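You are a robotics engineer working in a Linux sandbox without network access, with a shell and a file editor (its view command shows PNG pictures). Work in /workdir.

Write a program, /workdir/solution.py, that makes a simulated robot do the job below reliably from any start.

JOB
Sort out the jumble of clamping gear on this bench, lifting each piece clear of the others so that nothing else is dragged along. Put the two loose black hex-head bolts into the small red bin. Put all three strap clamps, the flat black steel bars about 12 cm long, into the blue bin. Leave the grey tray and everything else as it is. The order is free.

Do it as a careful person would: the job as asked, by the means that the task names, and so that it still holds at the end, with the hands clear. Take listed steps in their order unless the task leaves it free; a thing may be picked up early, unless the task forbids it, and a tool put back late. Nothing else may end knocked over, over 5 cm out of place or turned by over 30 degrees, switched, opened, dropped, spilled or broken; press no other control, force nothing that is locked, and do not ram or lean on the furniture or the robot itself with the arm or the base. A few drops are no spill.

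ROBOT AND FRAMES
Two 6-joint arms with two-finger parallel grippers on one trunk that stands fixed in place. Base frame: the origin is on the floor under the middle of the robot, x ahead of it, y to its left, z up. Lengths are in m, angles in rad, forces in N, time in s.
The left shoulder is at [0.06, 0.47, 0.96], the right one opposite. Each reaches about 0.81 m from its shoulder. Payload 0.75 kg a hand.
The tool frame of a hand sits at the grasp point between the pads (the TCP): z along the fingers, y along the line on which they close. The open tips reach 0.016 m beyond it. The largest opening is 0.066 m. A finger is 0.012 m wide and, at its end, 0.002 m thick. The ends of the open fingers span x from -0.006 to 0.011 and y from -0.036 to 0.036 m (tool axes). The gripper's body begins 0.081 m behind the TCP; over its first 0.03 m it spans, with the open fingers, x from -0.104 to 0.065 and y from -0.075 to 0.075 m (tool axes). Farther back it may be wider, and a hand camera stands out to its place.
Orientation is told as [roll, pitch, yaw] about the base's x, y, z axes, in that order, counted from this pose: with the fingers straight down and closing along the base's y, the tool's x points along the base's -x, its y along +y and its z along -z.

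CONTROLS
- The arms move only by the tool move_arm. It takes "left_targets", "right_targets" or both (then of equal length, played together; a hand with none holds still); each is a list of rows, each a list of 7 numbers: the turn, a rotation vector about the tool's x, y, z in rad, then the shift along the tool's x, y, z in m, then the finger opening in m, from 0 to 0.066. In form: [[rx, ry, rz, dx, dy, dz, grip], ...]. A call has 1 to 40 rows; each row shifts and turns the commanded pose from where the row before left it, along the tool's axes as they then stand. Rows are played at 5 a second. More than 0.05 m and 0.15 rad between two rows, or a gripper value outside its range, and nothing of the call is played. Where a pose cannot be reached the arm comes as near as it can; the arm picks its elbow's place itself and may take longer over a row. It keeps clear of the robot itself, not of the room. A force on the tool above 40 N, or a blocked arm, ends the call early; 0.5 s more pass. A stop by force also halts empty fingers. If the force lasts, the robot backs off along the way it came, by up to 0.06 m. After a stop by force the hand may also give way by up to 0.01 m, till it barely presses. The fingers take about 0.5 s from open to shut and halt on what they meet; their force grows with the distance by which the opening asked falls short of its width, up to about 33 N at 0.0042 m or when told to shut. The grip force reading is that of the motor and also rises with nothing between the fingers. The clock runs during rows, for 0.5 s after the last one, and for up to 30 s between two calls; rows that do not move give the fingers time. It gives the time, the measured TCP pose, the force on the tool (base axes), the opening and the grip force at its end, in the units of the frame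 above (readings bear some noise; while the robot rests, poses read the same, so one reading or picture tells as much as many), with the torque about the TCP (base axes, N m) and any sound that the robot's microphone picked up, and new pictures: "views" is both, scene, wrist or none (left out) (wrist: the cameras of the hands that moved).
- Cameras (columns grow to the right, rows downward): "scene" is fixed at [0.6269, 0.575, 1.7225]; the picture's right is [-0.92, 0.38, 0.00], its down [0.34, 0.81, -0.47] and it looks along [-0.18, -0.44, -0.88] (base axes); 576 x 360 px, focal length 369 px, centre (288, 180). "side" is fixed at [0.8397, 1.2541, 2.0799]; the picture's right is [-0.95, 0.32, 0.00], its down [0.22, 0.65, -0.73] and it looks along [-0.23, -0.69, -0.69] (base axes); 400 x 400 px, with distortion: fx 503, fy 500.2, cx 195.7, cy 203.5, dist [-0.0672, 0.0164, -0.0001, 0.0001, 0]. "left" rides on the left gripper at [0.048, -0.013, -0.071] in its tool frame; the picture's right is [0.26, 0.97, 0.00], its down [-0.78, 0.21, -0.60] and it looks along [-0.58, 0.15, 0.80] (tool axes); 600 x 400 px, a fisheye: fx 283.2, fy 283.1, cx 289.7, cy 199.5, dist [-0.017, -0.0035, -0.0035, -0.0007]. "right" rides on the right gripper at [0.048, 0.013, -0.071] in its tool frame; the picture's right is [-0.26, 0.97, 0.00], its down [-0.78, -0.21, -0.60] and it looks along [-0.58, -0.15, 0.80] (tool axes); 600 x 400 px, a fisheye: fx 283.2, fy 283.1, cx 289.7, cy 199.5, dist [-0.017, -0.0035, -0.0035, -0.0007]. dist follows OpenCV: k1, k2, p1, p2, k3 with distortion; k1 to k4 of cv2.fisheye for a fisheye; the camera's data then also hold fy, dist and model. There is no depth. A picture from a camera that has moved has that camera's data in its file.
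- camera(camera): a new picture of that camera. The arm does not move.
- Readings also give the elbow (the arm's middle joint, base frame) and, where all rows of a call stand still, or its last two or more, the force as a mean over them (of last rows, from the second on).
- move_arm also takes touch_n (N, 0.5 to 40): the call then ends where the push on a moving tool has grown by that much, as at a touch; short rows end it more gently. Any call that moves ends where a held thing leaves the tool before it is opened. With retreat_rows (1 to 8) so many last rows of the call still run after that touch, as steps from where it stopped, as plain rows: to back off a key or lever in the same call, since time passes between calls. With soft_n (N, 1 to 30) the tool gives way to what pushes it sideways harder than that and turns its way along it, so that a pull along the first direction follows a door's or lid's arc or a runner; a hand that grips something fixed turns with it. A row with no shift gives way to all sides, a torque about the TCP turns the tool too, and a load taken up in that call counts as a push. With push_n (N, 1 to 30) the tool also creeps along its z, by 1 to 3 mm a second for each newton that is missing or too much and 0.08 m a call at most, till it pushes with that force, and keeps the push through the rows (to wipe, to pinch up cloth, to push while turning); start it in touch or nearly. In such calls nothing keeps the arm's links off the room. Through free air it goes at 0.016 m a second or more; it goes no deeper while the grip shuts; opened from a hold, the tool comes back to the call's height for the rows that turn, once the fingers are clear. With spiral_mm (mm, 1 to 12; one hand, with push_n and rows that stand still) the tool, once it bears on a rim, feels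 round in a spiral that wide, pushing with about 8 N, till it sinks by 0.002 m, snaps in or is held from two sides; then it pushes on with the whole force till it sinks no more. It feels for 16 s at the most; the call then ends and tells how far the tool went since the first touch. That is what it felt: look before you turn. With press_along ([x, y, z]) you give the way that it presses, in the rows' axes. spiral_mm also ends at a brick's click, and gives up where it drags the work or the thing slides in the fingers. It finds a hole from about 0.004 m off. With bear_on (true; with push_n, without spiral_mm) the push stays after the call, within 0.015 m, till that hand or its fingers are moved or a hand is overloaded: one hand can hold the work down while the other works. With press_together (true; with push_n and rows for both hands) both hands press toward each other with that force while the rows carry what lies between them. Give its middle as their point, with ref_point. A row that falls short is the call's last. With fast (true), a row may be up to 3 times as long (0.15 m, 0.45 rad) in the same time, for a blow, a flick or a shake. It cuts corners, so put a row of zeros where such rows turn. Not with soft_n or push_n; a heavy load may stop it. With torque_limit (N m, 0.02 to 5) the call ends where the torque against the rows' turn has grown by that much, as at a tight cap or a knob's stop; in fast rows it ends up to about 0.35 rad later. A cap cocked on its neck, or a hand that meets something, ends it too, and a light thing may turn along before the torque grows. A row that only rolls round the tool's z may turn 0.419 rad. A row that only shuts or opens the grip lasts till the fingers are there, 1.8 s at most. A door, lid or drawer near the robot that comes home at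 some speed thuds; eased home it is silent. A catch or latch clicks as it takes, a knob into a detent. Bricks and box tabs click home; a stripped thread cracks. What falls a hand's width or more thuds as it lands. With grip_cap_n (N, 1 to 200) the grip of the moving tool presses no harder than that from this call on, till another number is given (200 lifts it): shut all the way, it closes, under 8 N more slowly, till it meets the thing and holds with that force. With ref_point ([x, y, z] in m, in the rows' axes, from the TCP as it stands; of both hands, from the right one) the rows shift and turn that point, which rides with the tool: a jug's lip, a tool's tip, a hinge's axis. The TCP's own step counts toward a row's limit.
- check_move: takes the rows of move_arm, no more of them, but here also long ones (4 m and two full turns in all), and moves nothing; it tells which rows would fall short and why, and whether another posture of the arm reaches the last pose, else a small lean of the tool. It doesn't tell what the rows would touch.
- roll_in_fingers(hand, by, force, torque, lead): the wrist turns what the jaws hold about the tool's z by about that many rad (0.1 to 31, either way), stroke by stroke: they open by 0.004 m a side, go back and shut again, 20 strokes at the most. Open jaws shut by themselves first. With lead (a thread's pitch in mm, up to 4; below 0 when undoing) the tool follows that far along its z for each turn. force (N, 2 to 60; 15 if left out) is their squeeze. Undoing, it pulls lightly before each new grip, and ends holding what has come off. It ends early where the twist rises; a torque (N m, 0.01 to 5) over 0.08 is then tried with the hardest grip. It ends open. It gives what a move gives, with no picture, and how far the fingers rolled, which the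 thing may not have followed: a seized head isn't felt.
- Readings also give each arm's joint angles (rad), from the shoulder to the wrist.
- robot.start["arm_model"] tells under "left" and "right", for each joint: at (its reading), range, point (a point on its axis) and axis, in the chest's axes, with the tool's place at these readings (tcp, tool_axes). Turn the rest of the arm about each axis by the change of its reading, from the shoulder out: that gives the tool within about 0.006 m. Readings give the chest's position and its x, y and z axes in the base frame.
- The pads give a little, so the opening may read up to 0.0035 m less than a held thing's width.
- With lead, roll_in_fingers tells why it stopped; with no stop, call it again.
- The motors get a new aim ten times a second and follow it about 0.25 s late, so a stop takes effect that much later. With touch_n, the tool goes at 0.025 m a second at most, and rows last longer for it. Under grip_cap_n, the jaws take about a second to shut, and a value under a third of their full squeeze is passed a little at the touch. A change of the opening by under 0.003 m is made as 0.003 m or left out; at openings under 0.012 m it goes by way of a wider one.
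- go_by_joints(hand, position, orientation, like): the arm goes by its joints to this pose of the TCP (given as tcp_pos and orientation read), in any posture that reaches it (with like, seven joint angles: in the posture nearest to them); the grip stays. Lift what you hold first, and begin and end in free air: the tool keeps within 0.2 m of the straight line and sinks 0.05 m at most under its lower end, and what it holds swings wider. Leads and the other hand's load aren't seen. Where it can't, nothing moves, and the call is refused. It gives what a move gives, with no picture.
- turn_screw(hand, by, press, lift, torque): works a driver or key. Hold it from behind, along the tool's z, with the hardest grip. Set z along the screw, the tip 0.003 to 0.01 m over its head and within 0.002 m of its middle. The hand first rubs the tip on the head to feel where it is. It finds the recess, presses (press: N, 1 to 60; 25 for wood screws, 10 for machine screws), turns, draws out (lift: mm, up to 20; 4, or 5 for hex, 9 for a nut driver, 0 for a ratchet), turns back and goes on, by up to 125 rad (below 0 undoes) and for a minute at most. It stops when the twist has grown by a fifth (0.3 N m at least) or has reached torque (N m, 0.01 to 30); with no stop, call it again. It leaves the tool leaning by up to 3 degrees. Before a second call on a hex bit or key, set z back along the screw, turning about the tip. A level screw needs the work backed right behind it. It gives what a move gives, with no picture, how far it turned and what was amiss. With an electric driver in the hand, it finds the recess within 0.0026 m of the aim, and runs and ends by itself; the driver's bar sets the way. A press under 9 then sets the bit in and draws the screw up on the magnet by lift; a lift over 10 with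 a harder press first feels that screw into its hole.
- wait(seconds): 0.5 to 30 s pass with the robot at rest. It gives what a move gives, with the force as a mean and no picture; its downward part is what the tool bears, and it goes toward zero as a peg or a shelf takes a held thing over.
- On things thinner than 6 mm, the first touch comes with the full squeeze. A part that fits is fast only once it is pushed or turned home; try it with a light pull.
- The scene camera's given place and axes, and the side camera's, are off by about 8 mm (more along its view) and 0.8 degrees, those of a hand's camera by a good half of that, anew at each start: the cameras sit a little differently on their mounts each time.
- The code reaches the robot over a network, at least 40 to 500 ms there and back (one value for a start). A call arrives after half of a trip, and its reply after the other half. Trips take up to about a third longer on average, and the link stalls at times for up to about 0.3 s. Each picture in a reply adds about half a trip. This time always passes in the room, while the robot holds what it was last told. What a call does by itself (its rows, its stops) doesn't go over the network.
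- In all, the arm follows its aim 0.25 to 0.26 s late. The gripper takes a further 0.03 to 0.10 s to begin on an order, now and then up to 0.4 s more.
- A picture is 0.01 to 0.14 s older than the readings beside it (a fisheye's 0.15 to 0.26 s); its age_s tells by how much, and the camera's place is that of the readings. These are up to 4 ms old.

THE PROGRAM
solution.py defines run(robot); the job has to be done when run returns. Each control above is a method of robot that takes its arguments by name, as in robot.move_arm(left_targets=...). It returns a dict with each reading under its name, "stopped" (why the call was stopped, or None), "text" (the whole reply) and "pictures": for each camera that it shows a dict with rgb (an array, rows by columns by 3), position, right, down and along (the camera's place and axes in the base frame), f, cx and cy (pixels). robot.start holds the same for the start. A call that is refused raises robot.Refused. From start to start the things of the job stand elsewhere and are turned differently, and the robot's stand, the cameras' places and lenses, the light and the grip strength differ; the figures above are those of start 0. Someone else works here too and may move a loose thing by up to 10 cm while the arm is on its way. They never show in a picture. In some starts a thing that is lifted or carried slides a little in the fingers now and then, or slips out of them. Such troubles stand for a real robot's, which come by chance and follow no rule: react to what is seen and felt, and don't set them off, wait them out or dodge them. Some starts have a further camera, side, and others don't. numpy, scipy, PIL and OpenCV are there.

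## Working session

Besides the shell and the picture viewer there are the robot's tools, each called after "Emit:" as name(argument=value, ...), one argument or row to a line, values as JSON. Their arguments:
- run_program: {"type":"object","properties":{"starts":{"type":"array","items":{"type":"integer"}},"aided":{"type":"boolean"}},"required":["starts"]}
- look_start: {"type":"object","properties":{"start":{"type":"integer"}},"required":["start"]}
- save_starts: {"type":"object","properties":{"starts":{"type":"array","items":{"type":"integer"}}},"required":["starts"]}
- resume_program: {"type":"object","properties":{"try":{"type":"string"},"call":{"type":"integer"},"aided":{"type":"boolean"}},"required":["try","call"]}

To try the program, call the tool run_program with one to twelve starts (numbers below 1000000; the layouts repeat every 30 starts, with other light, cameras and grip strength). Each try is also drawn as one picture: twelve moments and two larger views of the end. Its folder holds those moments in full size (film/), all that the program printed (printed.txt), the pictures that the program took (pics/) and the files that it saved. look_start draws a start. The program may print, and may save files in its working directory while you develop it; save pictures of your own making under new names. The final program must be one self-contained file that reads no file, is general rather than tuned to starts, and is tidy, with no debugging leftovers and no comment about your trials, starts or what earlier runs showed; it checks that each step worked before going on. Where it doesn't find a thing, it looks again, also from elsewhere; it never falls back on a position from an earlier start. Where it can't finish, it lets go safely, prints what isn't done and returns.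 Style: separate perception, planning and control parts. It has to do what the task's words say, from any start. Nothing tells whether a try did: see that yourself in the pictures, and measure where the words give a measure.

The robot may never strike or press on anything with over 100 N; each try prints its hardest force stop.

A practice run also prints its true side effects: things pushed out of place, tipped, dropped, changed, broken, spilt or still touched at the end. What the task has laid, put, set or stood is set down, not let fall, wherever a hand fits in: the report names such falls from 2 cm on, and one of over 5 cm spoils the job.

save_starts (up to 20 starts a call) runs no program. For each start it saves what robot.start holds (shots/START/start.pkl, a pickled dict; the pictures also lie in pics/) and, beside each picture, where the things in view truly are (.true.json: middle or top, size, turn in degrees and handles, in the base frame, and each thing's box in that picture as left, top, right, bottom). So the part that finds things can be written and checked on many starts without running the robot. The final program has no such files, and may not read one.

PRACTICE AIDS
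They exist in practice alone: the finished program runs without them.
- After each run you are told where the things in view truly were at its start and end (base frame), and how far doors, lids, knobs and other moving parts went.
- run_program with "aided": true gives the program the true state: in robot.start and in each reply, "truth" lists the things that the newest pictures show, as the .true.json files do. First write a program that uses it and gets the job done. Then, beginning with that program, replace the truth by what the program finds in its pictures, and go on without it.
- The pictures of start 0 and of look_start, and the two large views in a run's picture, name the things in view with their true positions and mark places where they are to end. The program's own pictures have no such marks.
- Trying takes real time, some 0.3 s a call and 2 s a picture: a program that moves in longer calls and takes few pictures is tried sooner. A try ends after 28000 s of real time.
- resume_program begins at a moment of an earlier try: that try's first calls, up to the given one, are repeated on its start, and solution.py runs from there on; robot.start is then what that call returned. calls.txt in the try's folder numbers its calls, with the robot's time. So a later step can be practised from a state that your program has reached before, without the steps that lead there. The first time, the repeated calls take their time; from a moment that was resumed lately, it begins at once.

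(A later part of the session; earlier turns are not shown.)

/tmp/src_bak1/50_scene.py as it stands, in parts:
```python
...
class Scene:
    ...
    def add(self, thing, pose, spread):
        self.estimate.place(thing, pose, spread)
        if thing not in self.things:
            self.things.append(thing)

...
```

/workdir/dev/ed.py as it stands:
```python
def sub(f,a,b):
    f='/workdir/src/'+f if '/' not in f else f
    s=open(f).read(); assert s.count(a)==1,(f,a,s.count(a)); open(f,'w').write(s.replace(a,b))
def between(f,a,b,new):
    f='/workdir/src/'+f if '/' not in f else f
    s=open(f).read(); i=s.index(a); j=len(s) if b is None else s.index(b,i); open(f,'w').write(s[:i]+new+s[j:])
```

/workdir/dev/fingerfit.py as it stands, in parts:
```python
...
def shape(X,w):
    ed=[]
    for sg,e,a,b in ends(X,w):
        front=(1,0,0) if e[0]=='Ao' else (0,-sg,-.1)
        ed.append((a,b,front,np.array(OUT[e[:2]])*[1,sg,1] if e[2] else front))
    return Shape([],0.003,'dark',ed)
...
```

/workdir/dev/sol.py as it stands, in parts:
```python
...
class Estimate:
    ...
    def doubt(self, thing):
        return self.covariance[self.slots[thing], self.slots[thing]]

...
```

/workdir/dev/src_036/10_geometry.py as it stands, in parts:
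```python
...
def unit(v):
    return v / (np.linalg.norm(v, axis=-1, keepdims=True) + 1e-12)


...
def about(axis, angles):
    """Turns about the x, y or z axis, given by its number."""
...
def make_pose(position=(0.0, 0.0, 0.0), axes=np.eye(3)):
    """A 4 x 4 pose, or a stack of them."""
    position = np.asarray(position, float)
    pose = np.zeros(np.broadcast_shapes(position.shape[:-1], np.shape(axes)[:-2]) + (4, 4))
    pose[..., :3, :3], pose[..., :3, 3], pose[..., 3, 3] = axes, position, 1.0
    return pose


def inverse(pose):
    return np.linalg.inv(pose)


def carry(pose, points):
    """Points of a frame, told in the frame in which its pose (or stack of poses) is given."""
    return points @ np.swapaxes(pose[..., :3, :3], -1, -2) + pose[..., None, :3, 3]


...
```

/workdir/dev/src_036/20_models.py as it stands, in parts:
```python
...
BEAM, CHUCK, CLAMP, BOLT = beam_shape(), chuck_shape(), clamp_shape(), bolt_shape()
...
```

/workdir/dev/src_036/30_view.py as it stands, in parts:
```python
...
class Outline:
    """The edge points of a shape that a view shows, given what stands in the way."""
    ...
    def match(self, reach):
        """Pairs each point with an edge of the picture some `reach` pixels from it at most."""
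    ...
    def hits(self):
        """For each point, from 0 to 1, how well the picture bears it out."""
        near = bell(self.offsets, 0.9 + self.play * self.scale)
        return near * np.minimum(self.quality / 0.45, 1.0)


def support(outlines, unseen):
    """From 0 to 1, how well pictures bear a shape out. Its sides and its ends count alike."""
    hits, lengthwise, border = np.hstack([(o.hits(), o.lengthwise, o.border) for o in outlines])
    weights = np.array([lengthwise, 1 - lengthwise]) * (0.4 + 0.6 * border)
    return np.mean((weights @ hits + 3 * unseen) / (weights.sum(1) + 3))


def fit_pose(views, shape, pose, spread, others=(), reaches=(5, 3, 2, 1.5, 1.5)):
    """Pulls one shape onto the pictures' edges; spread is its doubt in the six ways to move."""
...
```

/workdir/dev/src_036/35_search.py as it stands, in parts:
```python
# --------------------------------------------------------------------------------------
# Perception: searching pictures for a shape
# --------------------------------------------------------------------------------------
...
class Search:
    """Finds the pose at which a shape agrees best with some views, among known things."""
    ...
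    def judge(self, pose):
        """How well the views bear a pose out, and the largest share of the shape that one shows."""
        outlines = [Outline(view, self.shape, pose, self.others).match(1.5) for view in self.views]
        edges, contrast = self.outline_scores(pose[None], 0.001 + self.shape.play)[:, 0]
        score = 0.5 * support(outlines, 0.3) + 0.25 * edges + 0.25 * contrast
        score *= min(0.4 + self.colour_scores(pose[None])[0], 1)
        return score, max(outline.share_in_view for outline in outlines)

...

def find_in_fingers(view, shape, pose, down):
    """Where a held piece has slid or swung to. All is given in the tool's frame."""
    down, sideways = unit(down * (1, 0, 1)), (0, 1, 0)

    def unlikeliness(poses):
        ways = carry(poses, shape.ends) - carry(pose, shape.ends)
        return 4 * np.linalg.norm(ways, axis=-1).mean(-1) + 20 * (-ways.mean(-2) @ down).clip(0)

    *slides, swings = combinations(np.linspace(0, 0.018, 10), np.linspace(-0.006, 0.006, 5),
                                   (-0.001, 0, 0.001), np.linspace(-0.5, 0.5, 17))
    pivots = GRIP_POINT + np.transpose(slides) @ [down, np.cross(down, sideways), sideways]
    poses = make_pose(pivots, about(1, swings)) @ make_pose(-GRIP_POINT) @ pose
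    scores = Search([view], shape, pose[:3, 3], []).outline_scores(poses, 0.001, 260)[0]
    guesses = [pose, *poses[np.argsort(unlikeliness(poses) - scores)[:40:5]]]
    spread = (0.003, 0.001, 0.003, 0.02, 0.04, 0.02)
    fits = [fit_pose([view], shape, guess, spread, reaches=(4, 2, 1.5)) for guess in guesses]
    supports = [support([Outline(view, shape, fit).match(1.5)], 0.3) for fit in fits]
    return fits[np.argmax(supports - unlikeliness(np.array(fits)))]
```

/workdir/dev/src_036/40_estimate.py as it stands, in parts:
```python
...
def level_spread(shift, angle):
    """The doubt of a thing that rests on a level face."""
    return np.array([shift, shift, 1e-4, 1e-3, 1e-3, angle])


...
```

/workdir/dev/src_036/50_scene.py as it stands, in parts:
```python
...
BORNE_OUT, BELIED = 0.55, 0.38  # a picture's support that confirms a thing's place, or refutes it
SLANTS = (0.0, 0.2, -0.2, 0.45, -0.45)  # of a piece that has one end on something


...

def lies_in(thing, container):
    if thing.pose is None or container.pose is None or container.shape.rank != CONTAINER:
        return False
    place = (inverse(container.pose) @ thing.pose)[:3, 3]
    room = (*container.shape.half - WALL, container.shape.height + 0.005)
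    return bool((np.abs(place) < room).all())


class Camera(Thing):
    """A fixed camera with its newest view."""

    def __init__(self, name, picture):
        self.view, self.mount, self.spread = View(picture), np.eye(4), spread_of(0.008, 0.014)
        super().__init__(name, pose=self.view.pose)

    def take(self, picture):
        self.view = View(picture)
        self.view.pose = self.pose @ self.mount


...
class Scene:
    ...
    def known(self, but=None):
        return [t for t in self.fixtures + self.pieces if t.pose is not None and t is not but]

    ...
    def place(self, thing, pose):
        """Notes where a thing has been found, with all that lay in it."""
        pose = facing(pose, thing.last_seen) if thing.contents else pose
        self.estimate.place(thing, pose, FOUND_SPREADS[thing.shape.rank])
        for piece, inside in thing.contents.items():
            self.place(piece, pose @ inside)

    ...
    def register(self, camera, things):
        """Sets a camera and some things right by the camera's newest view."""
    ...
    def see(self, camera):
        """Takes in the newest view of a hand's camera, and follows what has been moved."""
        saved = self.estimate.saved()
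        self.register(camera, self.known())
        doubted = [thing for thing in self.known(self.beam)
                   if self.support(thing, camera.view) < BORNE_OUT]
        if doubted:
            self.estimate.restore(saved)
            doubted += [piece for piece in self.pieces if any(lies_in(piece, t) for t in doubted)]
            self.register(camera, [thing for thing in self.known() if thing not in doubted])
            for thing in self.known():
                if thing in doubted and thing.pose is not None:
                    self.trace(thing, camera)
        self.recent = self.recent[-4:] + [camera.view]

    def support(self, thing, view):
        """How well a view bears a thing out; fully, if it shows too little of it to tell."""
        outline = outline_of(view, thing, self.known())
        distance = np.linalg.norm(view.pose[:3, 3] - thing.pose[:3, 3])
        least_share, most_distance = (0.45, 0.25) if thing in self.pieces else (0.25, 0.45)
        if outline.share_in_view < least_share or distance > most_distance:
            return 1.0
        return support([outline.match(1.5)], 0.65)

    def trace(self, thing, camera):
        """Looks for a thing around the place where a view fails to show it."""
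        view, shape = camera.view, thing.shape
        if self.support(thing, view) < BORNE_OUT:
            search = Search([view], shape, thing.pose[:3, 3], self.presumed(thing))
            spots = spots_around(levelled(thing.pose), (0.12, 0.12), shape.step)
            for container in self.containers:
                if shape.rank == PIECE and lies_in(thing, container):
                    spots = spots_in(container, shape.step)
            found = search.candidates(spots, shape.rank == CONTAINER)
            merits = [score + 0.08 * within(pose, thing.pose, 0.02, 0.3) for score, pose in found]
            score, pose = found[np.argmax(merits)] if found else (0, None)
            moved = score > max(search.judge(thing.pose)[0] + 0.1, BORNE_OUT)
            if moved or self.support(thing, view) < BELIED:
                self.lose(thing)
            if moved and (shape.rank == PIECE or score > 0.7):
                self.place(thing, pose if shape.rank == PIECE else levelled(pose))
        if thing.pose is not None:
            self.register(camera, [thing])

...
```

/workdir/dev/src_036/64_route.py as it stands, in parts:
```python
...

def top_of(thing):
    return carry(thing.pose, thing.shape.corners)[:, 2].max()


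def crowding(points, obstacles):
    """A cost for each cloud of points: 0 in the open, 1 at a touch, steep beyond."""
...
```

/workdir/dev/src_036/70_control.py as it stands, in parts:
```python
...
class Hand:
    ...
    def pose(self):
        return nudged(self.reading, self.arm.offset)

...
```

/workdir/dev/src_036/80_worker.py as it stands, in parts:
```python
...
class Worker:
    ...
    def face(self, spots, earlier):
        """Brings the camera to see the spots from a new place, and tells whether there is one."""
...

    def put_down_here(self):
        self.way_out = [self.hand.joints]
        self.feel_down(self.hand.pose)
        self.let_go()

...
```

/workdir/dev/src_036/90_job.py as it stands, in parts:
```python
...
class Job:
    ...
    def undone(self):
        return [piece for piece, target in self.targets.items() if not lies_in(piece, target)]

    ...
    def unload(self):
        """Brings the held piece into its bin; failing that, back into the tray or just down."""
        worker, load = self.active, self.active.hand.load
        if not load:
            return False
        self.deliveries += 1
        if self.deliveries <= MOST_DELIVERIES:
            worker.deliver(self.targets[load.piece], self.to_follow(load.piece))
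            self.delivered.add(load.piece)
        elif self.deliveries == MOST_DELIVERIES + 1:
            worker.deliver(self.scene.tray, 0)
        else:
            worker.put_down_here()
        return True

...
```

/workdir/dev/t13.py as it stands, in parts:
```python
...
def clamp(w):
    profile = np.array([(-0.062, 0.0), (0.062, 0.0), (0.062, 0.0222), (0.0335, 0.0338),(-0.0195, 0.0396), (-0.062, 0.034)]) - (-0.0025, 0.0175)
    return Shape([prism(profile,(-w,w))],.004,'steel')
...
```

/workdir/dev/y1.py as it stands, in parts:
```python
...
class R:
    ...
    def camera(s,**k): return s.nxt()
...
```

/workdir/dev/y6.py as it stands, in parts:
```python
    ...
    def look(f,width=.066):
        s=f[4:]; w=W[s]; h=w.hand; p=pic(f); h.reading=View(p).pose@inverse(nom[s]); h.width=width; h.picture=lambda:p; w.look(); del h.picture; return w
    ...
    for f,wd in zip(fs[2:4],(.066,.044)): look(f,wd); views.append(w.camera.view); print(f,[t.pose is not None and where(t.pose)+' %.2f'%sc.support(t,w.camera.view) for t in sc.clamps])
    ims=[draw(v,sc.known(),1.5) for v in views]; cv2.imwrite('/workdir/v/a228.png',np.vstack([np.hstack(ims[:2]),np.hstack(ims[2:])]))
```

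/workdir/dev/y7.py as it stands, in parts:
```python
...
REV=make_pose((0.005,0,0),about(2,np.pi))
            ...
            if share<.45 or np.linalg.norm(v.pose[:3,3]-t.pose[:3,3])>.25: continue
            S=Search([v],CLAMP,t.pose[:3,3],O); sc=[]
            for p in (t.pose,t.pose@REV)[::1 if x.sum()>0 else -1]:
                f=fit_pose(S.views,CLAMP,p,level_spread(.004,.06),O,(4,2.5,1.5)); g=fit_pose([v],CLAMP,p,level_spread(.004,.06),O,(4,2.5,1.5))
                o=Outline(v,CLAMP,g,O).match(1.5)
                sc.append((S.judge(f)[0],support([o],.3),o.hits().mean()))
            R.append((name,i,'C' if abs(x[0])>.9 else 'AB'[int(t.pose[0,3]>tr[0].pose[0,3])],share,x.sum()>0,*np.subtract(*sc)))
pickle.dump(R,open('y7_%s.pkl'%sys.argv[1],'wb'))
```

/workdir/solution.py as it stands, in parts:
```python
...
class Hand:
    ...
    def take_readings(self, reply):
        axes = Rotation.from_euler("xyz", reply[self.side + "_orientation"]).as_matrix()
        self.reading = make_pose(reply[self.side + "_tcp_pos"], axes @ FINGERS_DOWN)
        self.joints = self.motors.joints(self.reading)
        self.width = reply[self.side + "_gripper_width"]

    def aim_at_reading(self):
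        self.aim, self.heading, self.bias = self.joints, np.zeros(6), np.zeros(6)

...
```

View /workdir/v/a228.png

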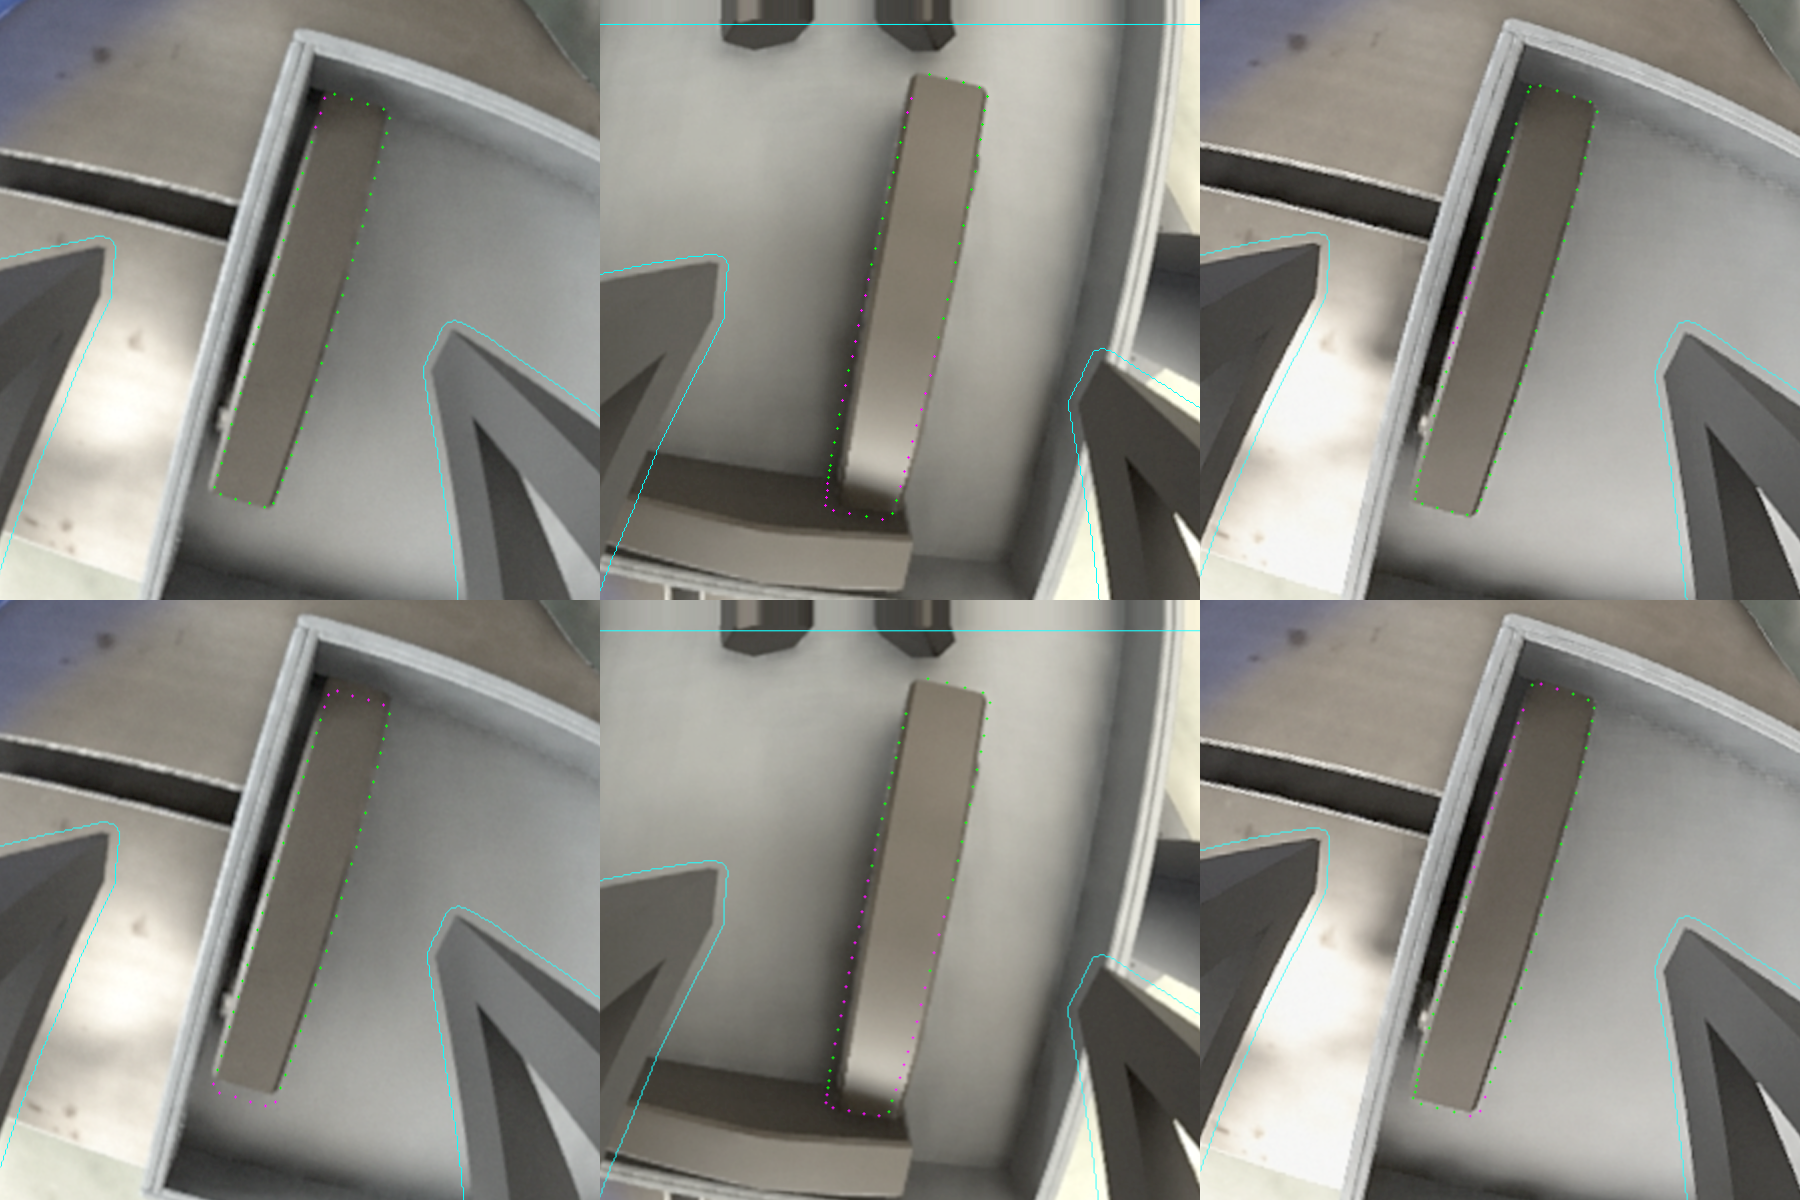

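```bash
cd /workdir && export OMP_NUM_THREADS=1 && PYTHONPATH=dev python3 - <<'EOF'
from ed import *
between('dev/y7.py',"            S=Search([v]","pickle.dump(R","""            sc=[]
            for p in (t.pose,t.pose@REV)[::1 if x.sum()>0 else -1]:
                os_=[Outline(v,CLAMP,fit_pose([v],CLAMP,p@make_pose((s,0,0)),level_spread(.004,.06),O,(4,2.5,1.5)),O).match(1.5) for s in np.linspace(-.008,.008,5)]
                sc.append((max(support([o],.3)+o.hits().mean() for o in os_)/2,max(support([o],.3) for o in os_),max(o.hits().mean() for o in os_)))
            eye=unit((inverse(t.pose)@v.pose)[:3,3])
            R.append((name,i,'C' if abs(x[0])>.9 else 'AB'[int(t.pose[0,3]>tr[0].pose[0,3])],share,x.sum()>0,*np.subtract(*sc),abs(eye[1])))
""")
EOF
cd dev && (python3 y7.py 0 & python3 y7.py 1; wait); python3 - <<'EOF'
import pickle,numpy as np,collections
R=pickle.load(open('y7_0.pkl','rb'))+pickle.load(open('y7_1.pkl','rb'))
A=np.array([r[3:] for r in R],float)
for lo,hi in ((0,.25),(.25,.5),(.5,1.01)):
    m=(A[:,5]>=lo)&(A[:,5]<hi); print(lo,m.sum())
    for k,n in ((2,'both'),(3,'support'),(4,'hits')): print('   ',n,np.percentile(A[m,k],[0,2,10,50,90]).round(2),'neg %.2f'%(A[m,k]<0).mean())
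print(' '.join('%s/%d%s:%.2f'%(r[0][9:],r[1],r[2],r[7]) for r in R if not r[4]))
S=collections.defaultdict(list)
for r in R: S[r[0],r[2]].append(r[7])
for k in 'ABC': print(k,'sum',np.percentile([sum(v) for (n,c),v in S.items() if c==k],[0,5,50]).round(2),'least running sum',min(np.cumsum(v).min() for (n,c),v in S.items() if c==k).round(2),'best single',np.percentile([max(v) for (n,c),v in S.items() if c==k],[0,5,50]).round(2))
EOF
```

```text
0 238
    both [-0.09 -0.05 -0.01  0.06  0.14] neg 0.14
    support [-0.08 -0.05 -0.01  0.07  0.16] neg 0.11
    hits [-0.1  -0.07 -0.01  0.06  0.12] neg 0.14
0.25 108
    both [-0.05  0.01  0.05  0.16  0.3 ] neg 0.01
    support [-0.07 -0.04  0.03  0.15  0.29] neg 0.06
    hits [-0.02  0.01  0.07  0.15  0.29] neg 0.01
0.5 32
    both [0.01 0.03 0.05 0.11 0.16] neg 0.00
    support [-0.01 -0.01  0.01  0.09  0.15] neg 0.06
    hits [0.02 0.05 0.09 0.15 0.19] neg 0.00
159/4C:0.19 159/12C:0.05 159/13C:0.00 159/18C:0.01 159/19C:0.05 4/6C:0.09 4/7C:0.17 97/8A:-0.01 97/9A:-0.04 97/10A:-0.02 129/8C:0.02 129/14C:-0.07 129/15C:0.07 129/16C:0.15 125/2C:0.14 125/3C:0.09
A sum [0.28 0.39 0.55] least running sum 0.06 best single [0.13 0.14 0.28]
B sum [0.08 0.11 0.17] least running sum 0.0 best single [0.06 0.06 0.1 ]
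C sum [0.22 0.24 0.52] least running sum -0.08 best single [0.11 0.12 0.17]
```

```bash
cd /workdir && export OMP_NUM_THREADS=1 && grep -n "ends" src/10_geometry.py && PYTHONPATH=dev python3 - <<'EOF'
from ed import *
sub('src/35_search.py','''def find_in_fingers(''','''def fit_along(view, shape, pose, others):
    """The best fit of a piece when slid a little along itself: the share borne out, and the pose."""
    fits = [fit_pose([view], shape, pose @ make_pose((slide, 0, 0)), level_spread(0.004, 0.06),
                     others, (4, 2.5, 1.5)) for slide in np.linspace(-0.008, 0.008, 5)]
    shares = [Outline(view, shape, fit, others).match(1.5).hits().mean() for fit in fits]
    return max(shares), fits[np.argmax(shares)]


def find_in_fingers(''')
sub('src/50_scene.py','''SLANTS = (0.0, 0.2, -0.2, 0.45, -0.45)  # of a piece that has one end on something
''','''SLANTS = (0.0, 0.2, -0.2, 0.45, -0.45, 0.68, -0.68)  # of a piece that has one end on something
END_FOR_END = make_pose((CLAMP.low[0] + CLAMP.high[0], 0, 0), about(2, np.pi))
''')
sub('src/50_scene.py','''class Camera(Thing):''','''def is_stowed(piece, container):
    """Whether a piece lies in a container without leaning on its rim."""
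    return lies_in(piece, container) and top_of(piece) < top_of(container) + 0.018


class Camera(Thing):''')
top='''def top_of(thing):
    return carry(thing.pose, thing.shape.corners)[:, 2].max()


'''
sub('src/64_route.py',top,'')
sub('src/50_scene.py','def lies_in(',top+'def lies_in(')
sub('src/50_scene.py','''        self.recent = self.recent[-4:] + [camera.view]

    def support(self, thing, view):
        """How well a view bears a thing out; fully, if it shows too little of it to tell."""
''','''        for clamp in self.clamps:
            if clamp.pose is not None and self.support(clamp, camera.view, unseen=0.0):
                self.check_way_round(clamp, camera)
        self.recent = self.recent[-4:] + [camera.view]

    def check_way_round(self, clamp, camera):
        """Turns a clamp's pose end for end if that fits better. Only a view of its side tells."""
        view, others = camera.view, self.known(clamp)
        if abs(unit(view.pose[:3, 3] - clamp.pose[:3, 3]) @ clamp.pose[:3, 1]) > 0.25:
            share, pose = fit_along(view, CLAMP, clamp.pose @ END_FOR_END, others)
            if share > fit_along(view, CLAMP, clamp.pose, others)[0] + 0.04:
                self.place(clamp, pose)
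                self.register(camera, [clamp])

    def support(self, thing, view, unseen=1.0):
        """How well a view bears a thing out, or `unseen` if it shows too little of it to tell."""
''')
sub('src/50_scene.py','''            return 1.0
        return support(''','''            return unseen
        return support(''')
sub('src/50_scene.py','''            moved = score > max(search.judge(thing.pose)[0] + 0.1, BORNE_OUT)
''','''            moved = score > search.judge(thing.pose)[0] + 0.1 and max(merits) > PLAINLY_THERE
''')
sub('src/50_scene.py','''SLANTS = ''','''PLAINLY_THERE = 0.63  # the score with which one picture is enough to give a thing another place
SLANTS = ''')
sub('src/50_scene.py','and max(merits) > PLAINLY_THERE','and max(merits, default=0) > PLAINLY_THERE')
sub('src/50_scene.py','''            moved = score > search.judge(thing.pose)[0] + 0.1 and max(merits, default=0) > PLAINLY_THERE
''','''            moved = (max(merits, default=0) > PLAINLY_THERE
                     and score > search.judge(thing.pose)[0] + 0.1)
''')
sub('src/80_worker.py','''    def put_down_here(self):''','''    def check_on(self, piece):
        """Looks at a piece from other places for as long as the newest view leaves it in doubt."""
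        viewpoints = []
        while (piece.pose is not None and len(viewpoints) < 2
               and self.scene.support(piece, self.camera.view, unseen=0.0) < BORNE_OUT
               and self.face(carry(piece.pose, piece.shape.corners), viewpoints)):
            self.look()

    def put_down_here(self):''')
sub('src/90_job.py','''            self.delivered.add(load.piece)
''','''            self.delivered.add(load.piece)
            worker.check_on(load.piece)
''')
sub('src/90_job.py','if not lies_in(piece, target)]','if not is_stowed(piece, target)]')
sub('dev/y6.py',"    ims=[draw","    ims=[draw")
EOF
dev/build.sh dev/sol.py; awk 'length>100' dev/sol.py; cd dev; python3 y6.py 036_start228 | cut -c1-170 | tail -4; cd ..; time dev/f3.sh j 5 15 17 28 2 19 29 18
```

```text
120:        """Each edge's two ends and the normals of its two faces."""
157:        self.ends = np.array([self.low, self.high]) * (1, 0, 0)
    """The best fit of a piece when slid a little along itself: the share borne out, and the pose."""
['[525  58 797] 179', '[473 -19 796] 89', '[537 -19 796] 90', '[ 477 -119  790] -119', '[ 533 -114  790] -70']
   cand 0.51 [520  59 797] -1; 0.49 [530  59 797] -177; 0.48 [529  59 797] 4; 0.44 [530  55 796] 175
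010_left ['[525  58 797] 179 0.53', '[473 -18 796] 89 0.74', '[536 -19 796] 90 0.58']
013_left ['[524  58 797] -1 0.69', '[473 -18 796] 89 0.87', '[536 -19 796] 90 0.60']
2 chuck 50 beam 17,22 q3 0.56 bin -2 pc 3 lean 0.45 tilt 0.13  0>7 0>6 4 0>6 2>3 2>3  104s
5 chuck 25 beam 8,20 q3 1.01 bin -2 pc 6 lean 1.12 tilt 0.26  0>14 0>12 4 1>11 2>3 2>3  166s
15 chuck 50 beam 17,21 q3 0.68 bin 0 pc 5 lean 0.49 tilt 0.13  0>4 0>4 4 0>6 2>4 2>3  94s
17 chuck 50 beam 12,21 q3 0.57 bin 0 pc 0 lean 0.41 tilt 0.26  1>8 1>8 4 0>11 2>3 2>3  131s
18 chuck 50 beam 19,25 q3 0.48 bin 1 pc 6 lean 0.66 tilt 0.13  3>6 1>5 5 1>5 2>3 2>2  32s
19 chuck 50 beam 19,26 q3 0.55 bin 1 pc 7 lean 0.22 tilt 0.13  1>8 0>8 4 0>4 2>3 2>2  83s
28 chuck 50 beam 16,17 q3 0.55 bin 0 pc 1 lean 0.51 tilt 0.13  0>5 0>5 4 0>6 2>4 2>3  107s
29 chuck 50 beam 11,23 q3 0.50 bin -1 pc 0 lean 1.09 tilt 0.13  1>9 1>8 4 0>7 2>2 2>3  109s
real	7m24.615s
user	11m41.655s
sys	0m26.136s
```

```bash
cd /workdir && export OMP_NUM_THREADS=1 && PYTHONPATH=dev python3 - <<'EOF'
from ed import *
import pickle,base64,zlib
sub('src/35_search.py','"""The best fit of a piece when slid a little along itself: the share borne out, and the pose."""','"""The best fit of a piece slid a little along itself: the share borne out, and the pose."""')
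L,C=pickle.load(open('runs/037_start228/log.pkl','rb')); S=pickle.load(open('dev/y1.pkl','rb'))
st=dict(C[0][2]); st['pictures']={k:v for k,v in st['pictures'].items()}
pickle.dump((st,S),open('dev/y9.pkl','wb'))
open('dev/exp11.py','w').write('''
_run=run
def run(robot):
    global NOW,S
    NOW=robot.start; st,S=pickle.load(open('/workdir/dev/y9.pkl','rb'))
    class R:
        start=st; Refused=robot.Refused; camera=staticmethod(robot.camera); move_arm=staticmethod(robot.move_arm)
    _run(R())
def main(job):
    sc=job.scene; w=job.workers[0]
    for x in job.workers: x.hand.take_readings(NOW); x.hand.aim_at_reading()
    job.workers[1].parked=True
    sc.estimate.covariance=S['cov']; w.camera.reading=S['reading']
    for t,p in zip(sc.cameras+sc.fixtures+sc.pieces,S['poses']): t.pose=p
    for x in job.workers: x.arm.offset=x.camera.offset
    sc.place(sc.clamps[0],make_pose((.718,.252,.7965),about(2,2.39))); job.delivered=set(sc.clamps)
    w.look(); w.check_on(sc.clamps[0])
    job.find_fixtures=lambda:None
    for b in sc.bolts: del job.targets[b]
    job.run()
''')
EOF
dev/build.sh solution.py dev/logw.py dev/exp11.py
```

```text
(no output)
```

Emit:
resume_program(
  try="036_start228",
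  call=96,
  aided=true,
)

```text
start 228: the program ran to its end; ended at 257 s after 6 calls; force stops 1, the hardest at 40 N; side effects: none; picture: runs/040_start228/film.png
truly, at the start (base frame, m): long hex bolt middle [0.475, -0.135, 0.791], turned -120.0 degrees; reject bin middle [0.506, -0.372, 0.806], turned 137.0 degrees; long hex bolt middle [0.538, -0.13, 0.791], turned -70.0 degrees; strap clamp middle [0.524, 0.047, 0.799], turned 180.0 degrees; parts bin middle [0.704, 0.229, 0.812], turned 138.0 degrees; strap clamp middle [0.475, -0.026, 0.799], turned -90.0 degrees; strap clamp middle [0.538, -0.026, 0.799], turned -90.0 degrees; empty tap holder middle [0.09, 0.099, 1.273], turned -180.0 degrees; first bench front tapping arm lower bar middle [0.393, -0.05, 1.335], turned to -0.0 degrees (shut 9.0, open -56.0); first bench front tapping arm chuck middle [0.09, 0.099, 1.31], turned to -0.0 degrees (shut 0.0, open 360.0); first bench front tapping arm gas spring rod middle [0.554, -0.066, 1.283], turned to -0.0 degrees (shut -80.0, open 80.0); first bench front tapping arm elbow middle [0.609, -0.155, 1.24], turned to -0.0 degrees (shut -64.0, open 236.0); first bench front tapping arm gas spring middle [0.463, -0.021, 1.385], slid to -0.0 (shut -0.12, open 0.12); first bench front tapping arm upper bar middle [0.397, -0.051, 1.431], turned to -0.0 degrees (shut -61.0, open 14.0); report tray middle [0.505, -0.06, 0.793], turned -90.0 degrees; empty tap holder middle [0.495, 0.34, 0.813], turned 180.0 degrees
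truly, at the end (base frame, m): long hex bolt middle [0.475, -0.135, 0.791], turned -120.0 degrees; reject bin middle [0.506, -0.372, 0.806], turned 137.0 degrees; long hex bolt middle [0.538, -0.13, 0.791], turned -70.0 degrees; strap clamp middle [0.744, 0.226, 0.835], turned 137.0 degrees; parts bin middle [0.704, 0.229, 0.812], turned 138.0 degrees; strap clamp middle [0.671, 0.182, 0.799], turned -51.0 degrees; strap clamp middle [0.697, 0.212, 0.799], turned -41.0 degrees; empty tap holder middle [0.495, 0.34, 0.813], turned 180.0 degrees; setting block middle [0.725, -0.39, 0.802], turned -132.0 degrees; shop rag middle [0.717, -0.259, 0.789], its own corners [[0.756, -0.19, 0.787], [0.67, -0.242, 0.777], [0.745, -0.33, 0.777], [0.661, -0.247, 0.777]], 40% lying open; first bench right drawer middle [0.55, -0.266, 0.602], slid to 0.0 (shut 0.0, open 0.38); first bench rear tapping arm housing middle [0.72, -0.62, 1.095], turned to 0.0 degrees (shut -110.0, open 110.0); report tray middle [0.505, -0.06, 0.793], turned -90.0 degrees; first bench left drawer middle [0.55, 0.166, 0.602], slid to 0.0 (shut 0.0, open 0.38); first bench front tapping arm elbow middle [0.609, -0.155, 1.24], turned to -0.0 degrees (shut -64.0, open 236.0); adjustable wrench middle [0.837, -0.227, 0.784], turned -140.0 degrees
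truly, parts that move: first bench front tapping arm lower bar turns from 9 (shut) to -56 (open) degrees: -0 at the start, -0 to -0 on the way, -0 at the end; first bench front tapping arm chuck turns from 0 (shut) to 360 (open) degrees: -0 at the start, -0 to -0 on the way, -0 at the end; first bench front tapping arm gas spring rod turns from -80 (shut) to 80 (open) degrees: -0 at the start, -0 to -0 on the way, -0 at the end; first bench front tapping arm elbow turns from -64 (shut) to 236 (open) degrees: -0 at the start, -0 to -0 on the way, -0 at the end; first bench front tapping arm gas spring slides from -120 (shut) to 120 (open) mm: -0 at the start, -0 to -0 on the way, -0 at the end; first bench front tapping arm upper bar turns from -61 (shut) to 14 (open) degrees: -0 at the start, -0 to -0 on the way, -0 at the end; first bench front tapping arm housing turns from -110 (shut) to 110 (open) degrees: 0 at the start, 0 to 0 on the way, 0 at the end; first bench front tapping arm power switch turns from 0 (shut) to 90 (open) degrees: 0 at the start, 0 to 0 on the way, 0 at the end
```

```bash
cd /workdir && cat runs/040_start228/out.txt | head -50; cat dev/exp11.py; cat src/80_worker.py
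```

```text
PLACE s0 [718 252 796] 136
  look 0 c1 [721 243 928] [ -7   5  -1  15 -14   2] blue:0.73 2.0s
FACE [715 255 801]
    l c2 t248 q [-118  856  882] e [  9 -26   9 -15  -9  20] mm [ 2  3 14] F 29 w 0.0658
  look 1 c3 [645 339 938] [-6  6  0 21 -9 10] blue:0.77 1.3s
FACE [716 257 801]
    l c4 t253 q [-518  889  816] e [ -5 -15 -11  26   9 -24] mm [ 2  0 14] F 16 w 0.0658
  look 2 c5 [618 224 942] [ -4   4   3   5 -26  -5] blue:0.82 s1:0.64 s2:0.70 2.0s
    l c6 t257 q [-145  409 1505] e [  5 -11   5 -13  -8   7] mm [0 0 3] F 18 w 0.0658
END 21s real 3s cpu

_run=run
def run(robot):
    global NOW,S
    NOW=robot.start; st,S=pickle.load(open('/workdir/dev/y9.pkl','rb'))
    class R:
        start=st; Refused=robot.Refused; camera=staticmethod(robot.camera); move_arm=staticmethod(robot.move_arm)
    _run(R())
def main(job):
    sc=job.scene; w=job.workers[0]
    for x in job.workers: x.hand.take_readings(NOW); x.hand.aim_at_reading()
    job.workers[1].parked=True
    sc.estimate.covariance=S['cov']; w.camera.reading=S['reading']
    for t,p in zip(sc.cameras+sc.fixtures+sc.pieces,S['poses']): t.pose=p
    for x in job.workers: x.arm.offset=x.camera.offset
    sc.place(sc.clamps[0],make_pose((.718,.252,.7965),about(2,2.39))); job.delivered=set(sc.clamps)
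    w.look(); w.check_on(sc.clamps[0])
    job.find_fixtures=lambda:None
    for b in sc.bolts: del job.targets[b]
    job.run()
# --------------------------------------------------------------------------------------
# The steps of one arm
# --------------------------------------------------------------------------------------

class Worker:
    """One arm with its camera. A step that does not work raises a Setback.

    way_out holds the postures by which the hand came down among the things, lowest first.
    """

    def __init__(self, hand, camera, scene):
        self.hand, self.arm, self.camera, self.scene = hand, hand.arm, camera, scene
        self.parked, self.way_out = hand.joints[UPPER] < 0, []

    @property
    def is_folded(self):
        """Whether the arm still rests with its elbow behind its shoulder."""
        return self.parked and self.hand.joints[UPPER] < 0

    def take_picture(self):
        hand, camera = self.hand, self.camera
        doubt = camera.advance(hand.picture(), hand.reading, hand.width, hand.load)
        self.scene.estimate.loosen(camera, doubt)

    def look(self):
        self.take_picture()
        self.scene.see(self.camera)
        self.arm.offset = self.camera.offset

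    def watch(self, thing, expected):
        self.look()
        if thing.pose is None or not within(thing.pose, expected, 0.008, 0.12):
            raise Setback(f"the {thing.name} is not where it was seen before")

    def travel(self, joints):
        cost, route = plan_route(self.arm, self.hand.joints, joints, FULL_OPENING,
                                 self.scene.obstacles(), detours=200)
        if cost > HOPELESS:
            raise Setback("the hand's way is not free")
        self.parked, self.way_out, self.hand.opening = False, [], FULL_OPENING
        self.hand.follow(route)

    def face(self, spots, earlier):
        """Brings the camera to see the spots from a new place, and tells whether there is one."""
        obstacles = self.scene.obstacles()
        joints = plan_look(self.arm, self.hand.joints, self.camera, spots, obstacles, earlier)
        if joints is not None:
            earlier.append((self.arm.tool_pose(joints) @ self.camera.mount)[:3, 3])
            self.travel(joints)
        return joints is not None

    def unfold(self):
        self.parked = False
        self.hand.follow(plan_unfold(self.arm, self.hand.joints, self.scene.obstacles()))
        self.park()

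    def park(self):
        if not self.parked:
            self.travel(plan_park(self.arm, self.scene.obstacles()))
            self.parked = True

    def least_upper(self):
        load = self.hand.load
        return least_upper_for(load.shape, self.hand.joints) if load else -np.inf

    def over(self, pose, opening):
        return over(self.arm, pose, opening, self.scene.obstacles())

    def rise(self, heights, pose, may_touch=False):
        """Moves through heights above a pose, and tells by how much it misses the last."""
        path = plumb_path(self.arm, pose, heights, self.least_upper())
        return self.hand.follow(path, GENTLE, may_touch)

    def take(self, piece, grasp):
        """Comes down on a piece, looking twice on the way, and shuts the fingers on it."""
        hand, planned_for = self.hand, piece.pose
        self.travel(self.over(piece.pose @ grasp.pose, grasp.opening)[-1])
        self.watch(piece, planned_for)
        pose, hand.opening = piece.pose @ grasp.pose, grasp.opening
        self.way_out = self.over(pose, grasp.opening)
        hover = top_of(piece) + 0.015 - lowest(pose, hand_points(grasp.opening))
        hand.follow(way_in(self.arm, piece, grasp, [hover]), GENTLE)
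        self.watch(piece, planned_for)
        way = way_in(self.arm, piece, grasp, np.linspace(hover - 0.008, 0, 3))
        miss = hand.follow(way, GENTLE, may_touch=True)
        if miss[2] > (grasp.depth if grasp.ease_out else 0.007):
            raise Setback(f"the fingers did not get down beside the {piece.name}")
        hand.grip(0.0)
        self.scene.lose(piece)
        if abs(hand.width - grasp.width) > 0.003:
            raise Setback(f"the fingers did not shut on the {piece.name} alone")
        piece.last_seen = None
        held = shifted(grasp.load.pose, -miss @ hand.pose[:3, :3] * (1, 0, 1))
        hand.load = Load(piece, held, grasp.load.lie)
        self.scene.stir(hand.pose[:3, 3])

    def lift(self):
        hand = self.hand
        hand.follow(plan_lift(self.arm, hand.pose, hand.load, self.scene.obstacles()), GENTLE)

    def feel_down(self, pose):
        """Lowers the load through a pose until it rests, and tells how far above that pose it does.

        It rests when the tool lags more and more. The higher it is, the more lag that takes.
        """
        load, lags = self.hand.load, []
        clearance = lowest(pose @ load.pose, load.shape.corners) - BENCH_TOP - FLOOR
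        for height in np.arange(0.003, -0.03 - clearance, -0.004):
            lags.append(self.rise([height], pose, may_touch=True)[2])
            if lags[-1] > max(0.0045 + 0.2 * max(clearance + height - 0.003, 0), min(lags) + 0.004):
                break
        self.rise([0.0], self.hand.pose, may_touch=True)
        return self.hand.pose[2, 3] - pose[2, 3]

    def let_go(self):
        hand, load = self.hand, self.hand.load
        self.scene.stir(hand.pose[:3, 3])
        self.scene.place(load.piece, settled(load.shape, hand.pose @ load.pose))
        hand.load = None
        self.get_clear()

    def ease_out(self, distance):
        """Sets the load down a little farther from the wall beside it."""
        hand = self.hand
        pose = shifted(hand.pose, distance * unit(hand.pose[:3, 1] * (1, 1, 0)))
        self.rise([0.008], hand.pose)
        self.rise([0.008], pose)
        self.way_out = self.over(pose, hand.width)[:7]
        self.feel_down(pose)
        self.let_go()

    def approach(self, target, to_follow):
        """Carries the load over a container, looking on the way, and gives the way down into it."""
        hand, arm = self.hand, self.arm
        for _ in range(7):
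            self.look()
            if target.pose is None:
                raise Setback(f"the {target.name} is not where it was seen before")
            plan = plan_carry(arm, hand.joints, hand.load, hand.width, target,
                              self.scene.obstacles(), to_follow, detours=60)
            if plan is None:
                break
            if within(hand.pose, arm.tool_pose(plan.way_down[0]), 0.015, 0.15):
                return plan.way_down
            self.way_out = []
            hand.follow(up_to_rim(arm, plan.route, hand.load, target))
        raise Setback(f"there is no way into the {target.name}")

    def deliver(self, target, to_follow):
        """Sets the load down in a container, leaving room for so many more, and looks at it."""
        hand, way = self.hand, self.approach(target, to_follow)
        self.way_out = way[::-1]
        if (hand.follow(way[:-1], GENTLE)[2] > 0.02
                or self.feel_down(self.arm.tool_pose(way[-1])) > 0.025):
            raise Setback(f"the way down into the {target.name} is blocked")
        self.let_go()
        hand.grip(FULL_OPENING)
        self.look()

    def check_on(self, piece):
        """Looks at a piece from other places for as long as the newest view leaves it in doubt."""
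        viewpoints = []
        while (piece.pose is not None and len(viewpoints) < 2
               and self.scene.support(piece, self.camera.view, unseen=0.0) < BORNE_OUT
               and self.face(carry(piece.pose, piece.shape.corners), viewpoints)):
            self.look()

    def put_down_here(self):
        self.way_out = [self.hand.joints]
        self.feel_down(self.hand.pose)
        self.let_go()

    def get_clear(self):
        """Takes the hand back up from among the things, with nothing in it but its load."""
        hand, arm = self.hand, self.arm
        if hand.load and hand.is_empty:
            hand.load.piece.last_seen, hand.load = hand.pose @ hand.load.pose, None
        if not hand.load and hand.opening == 0:
            hand.grip(hand.width + RELEASE_PLAY)
        higher = [joints for joints in self.way_out
                  if arm.tool_pose(joints)[2, 3] > hand.pose[2, 3] + 0.008]
        if higher:
            path = arm.with_upper_arm(np.array(higher), self.least_upper())
            hand.follow([hand.joints, *path[arm.leeway(path) > -0.02]], 2 * GENTLE)
        self.way_out = []
```

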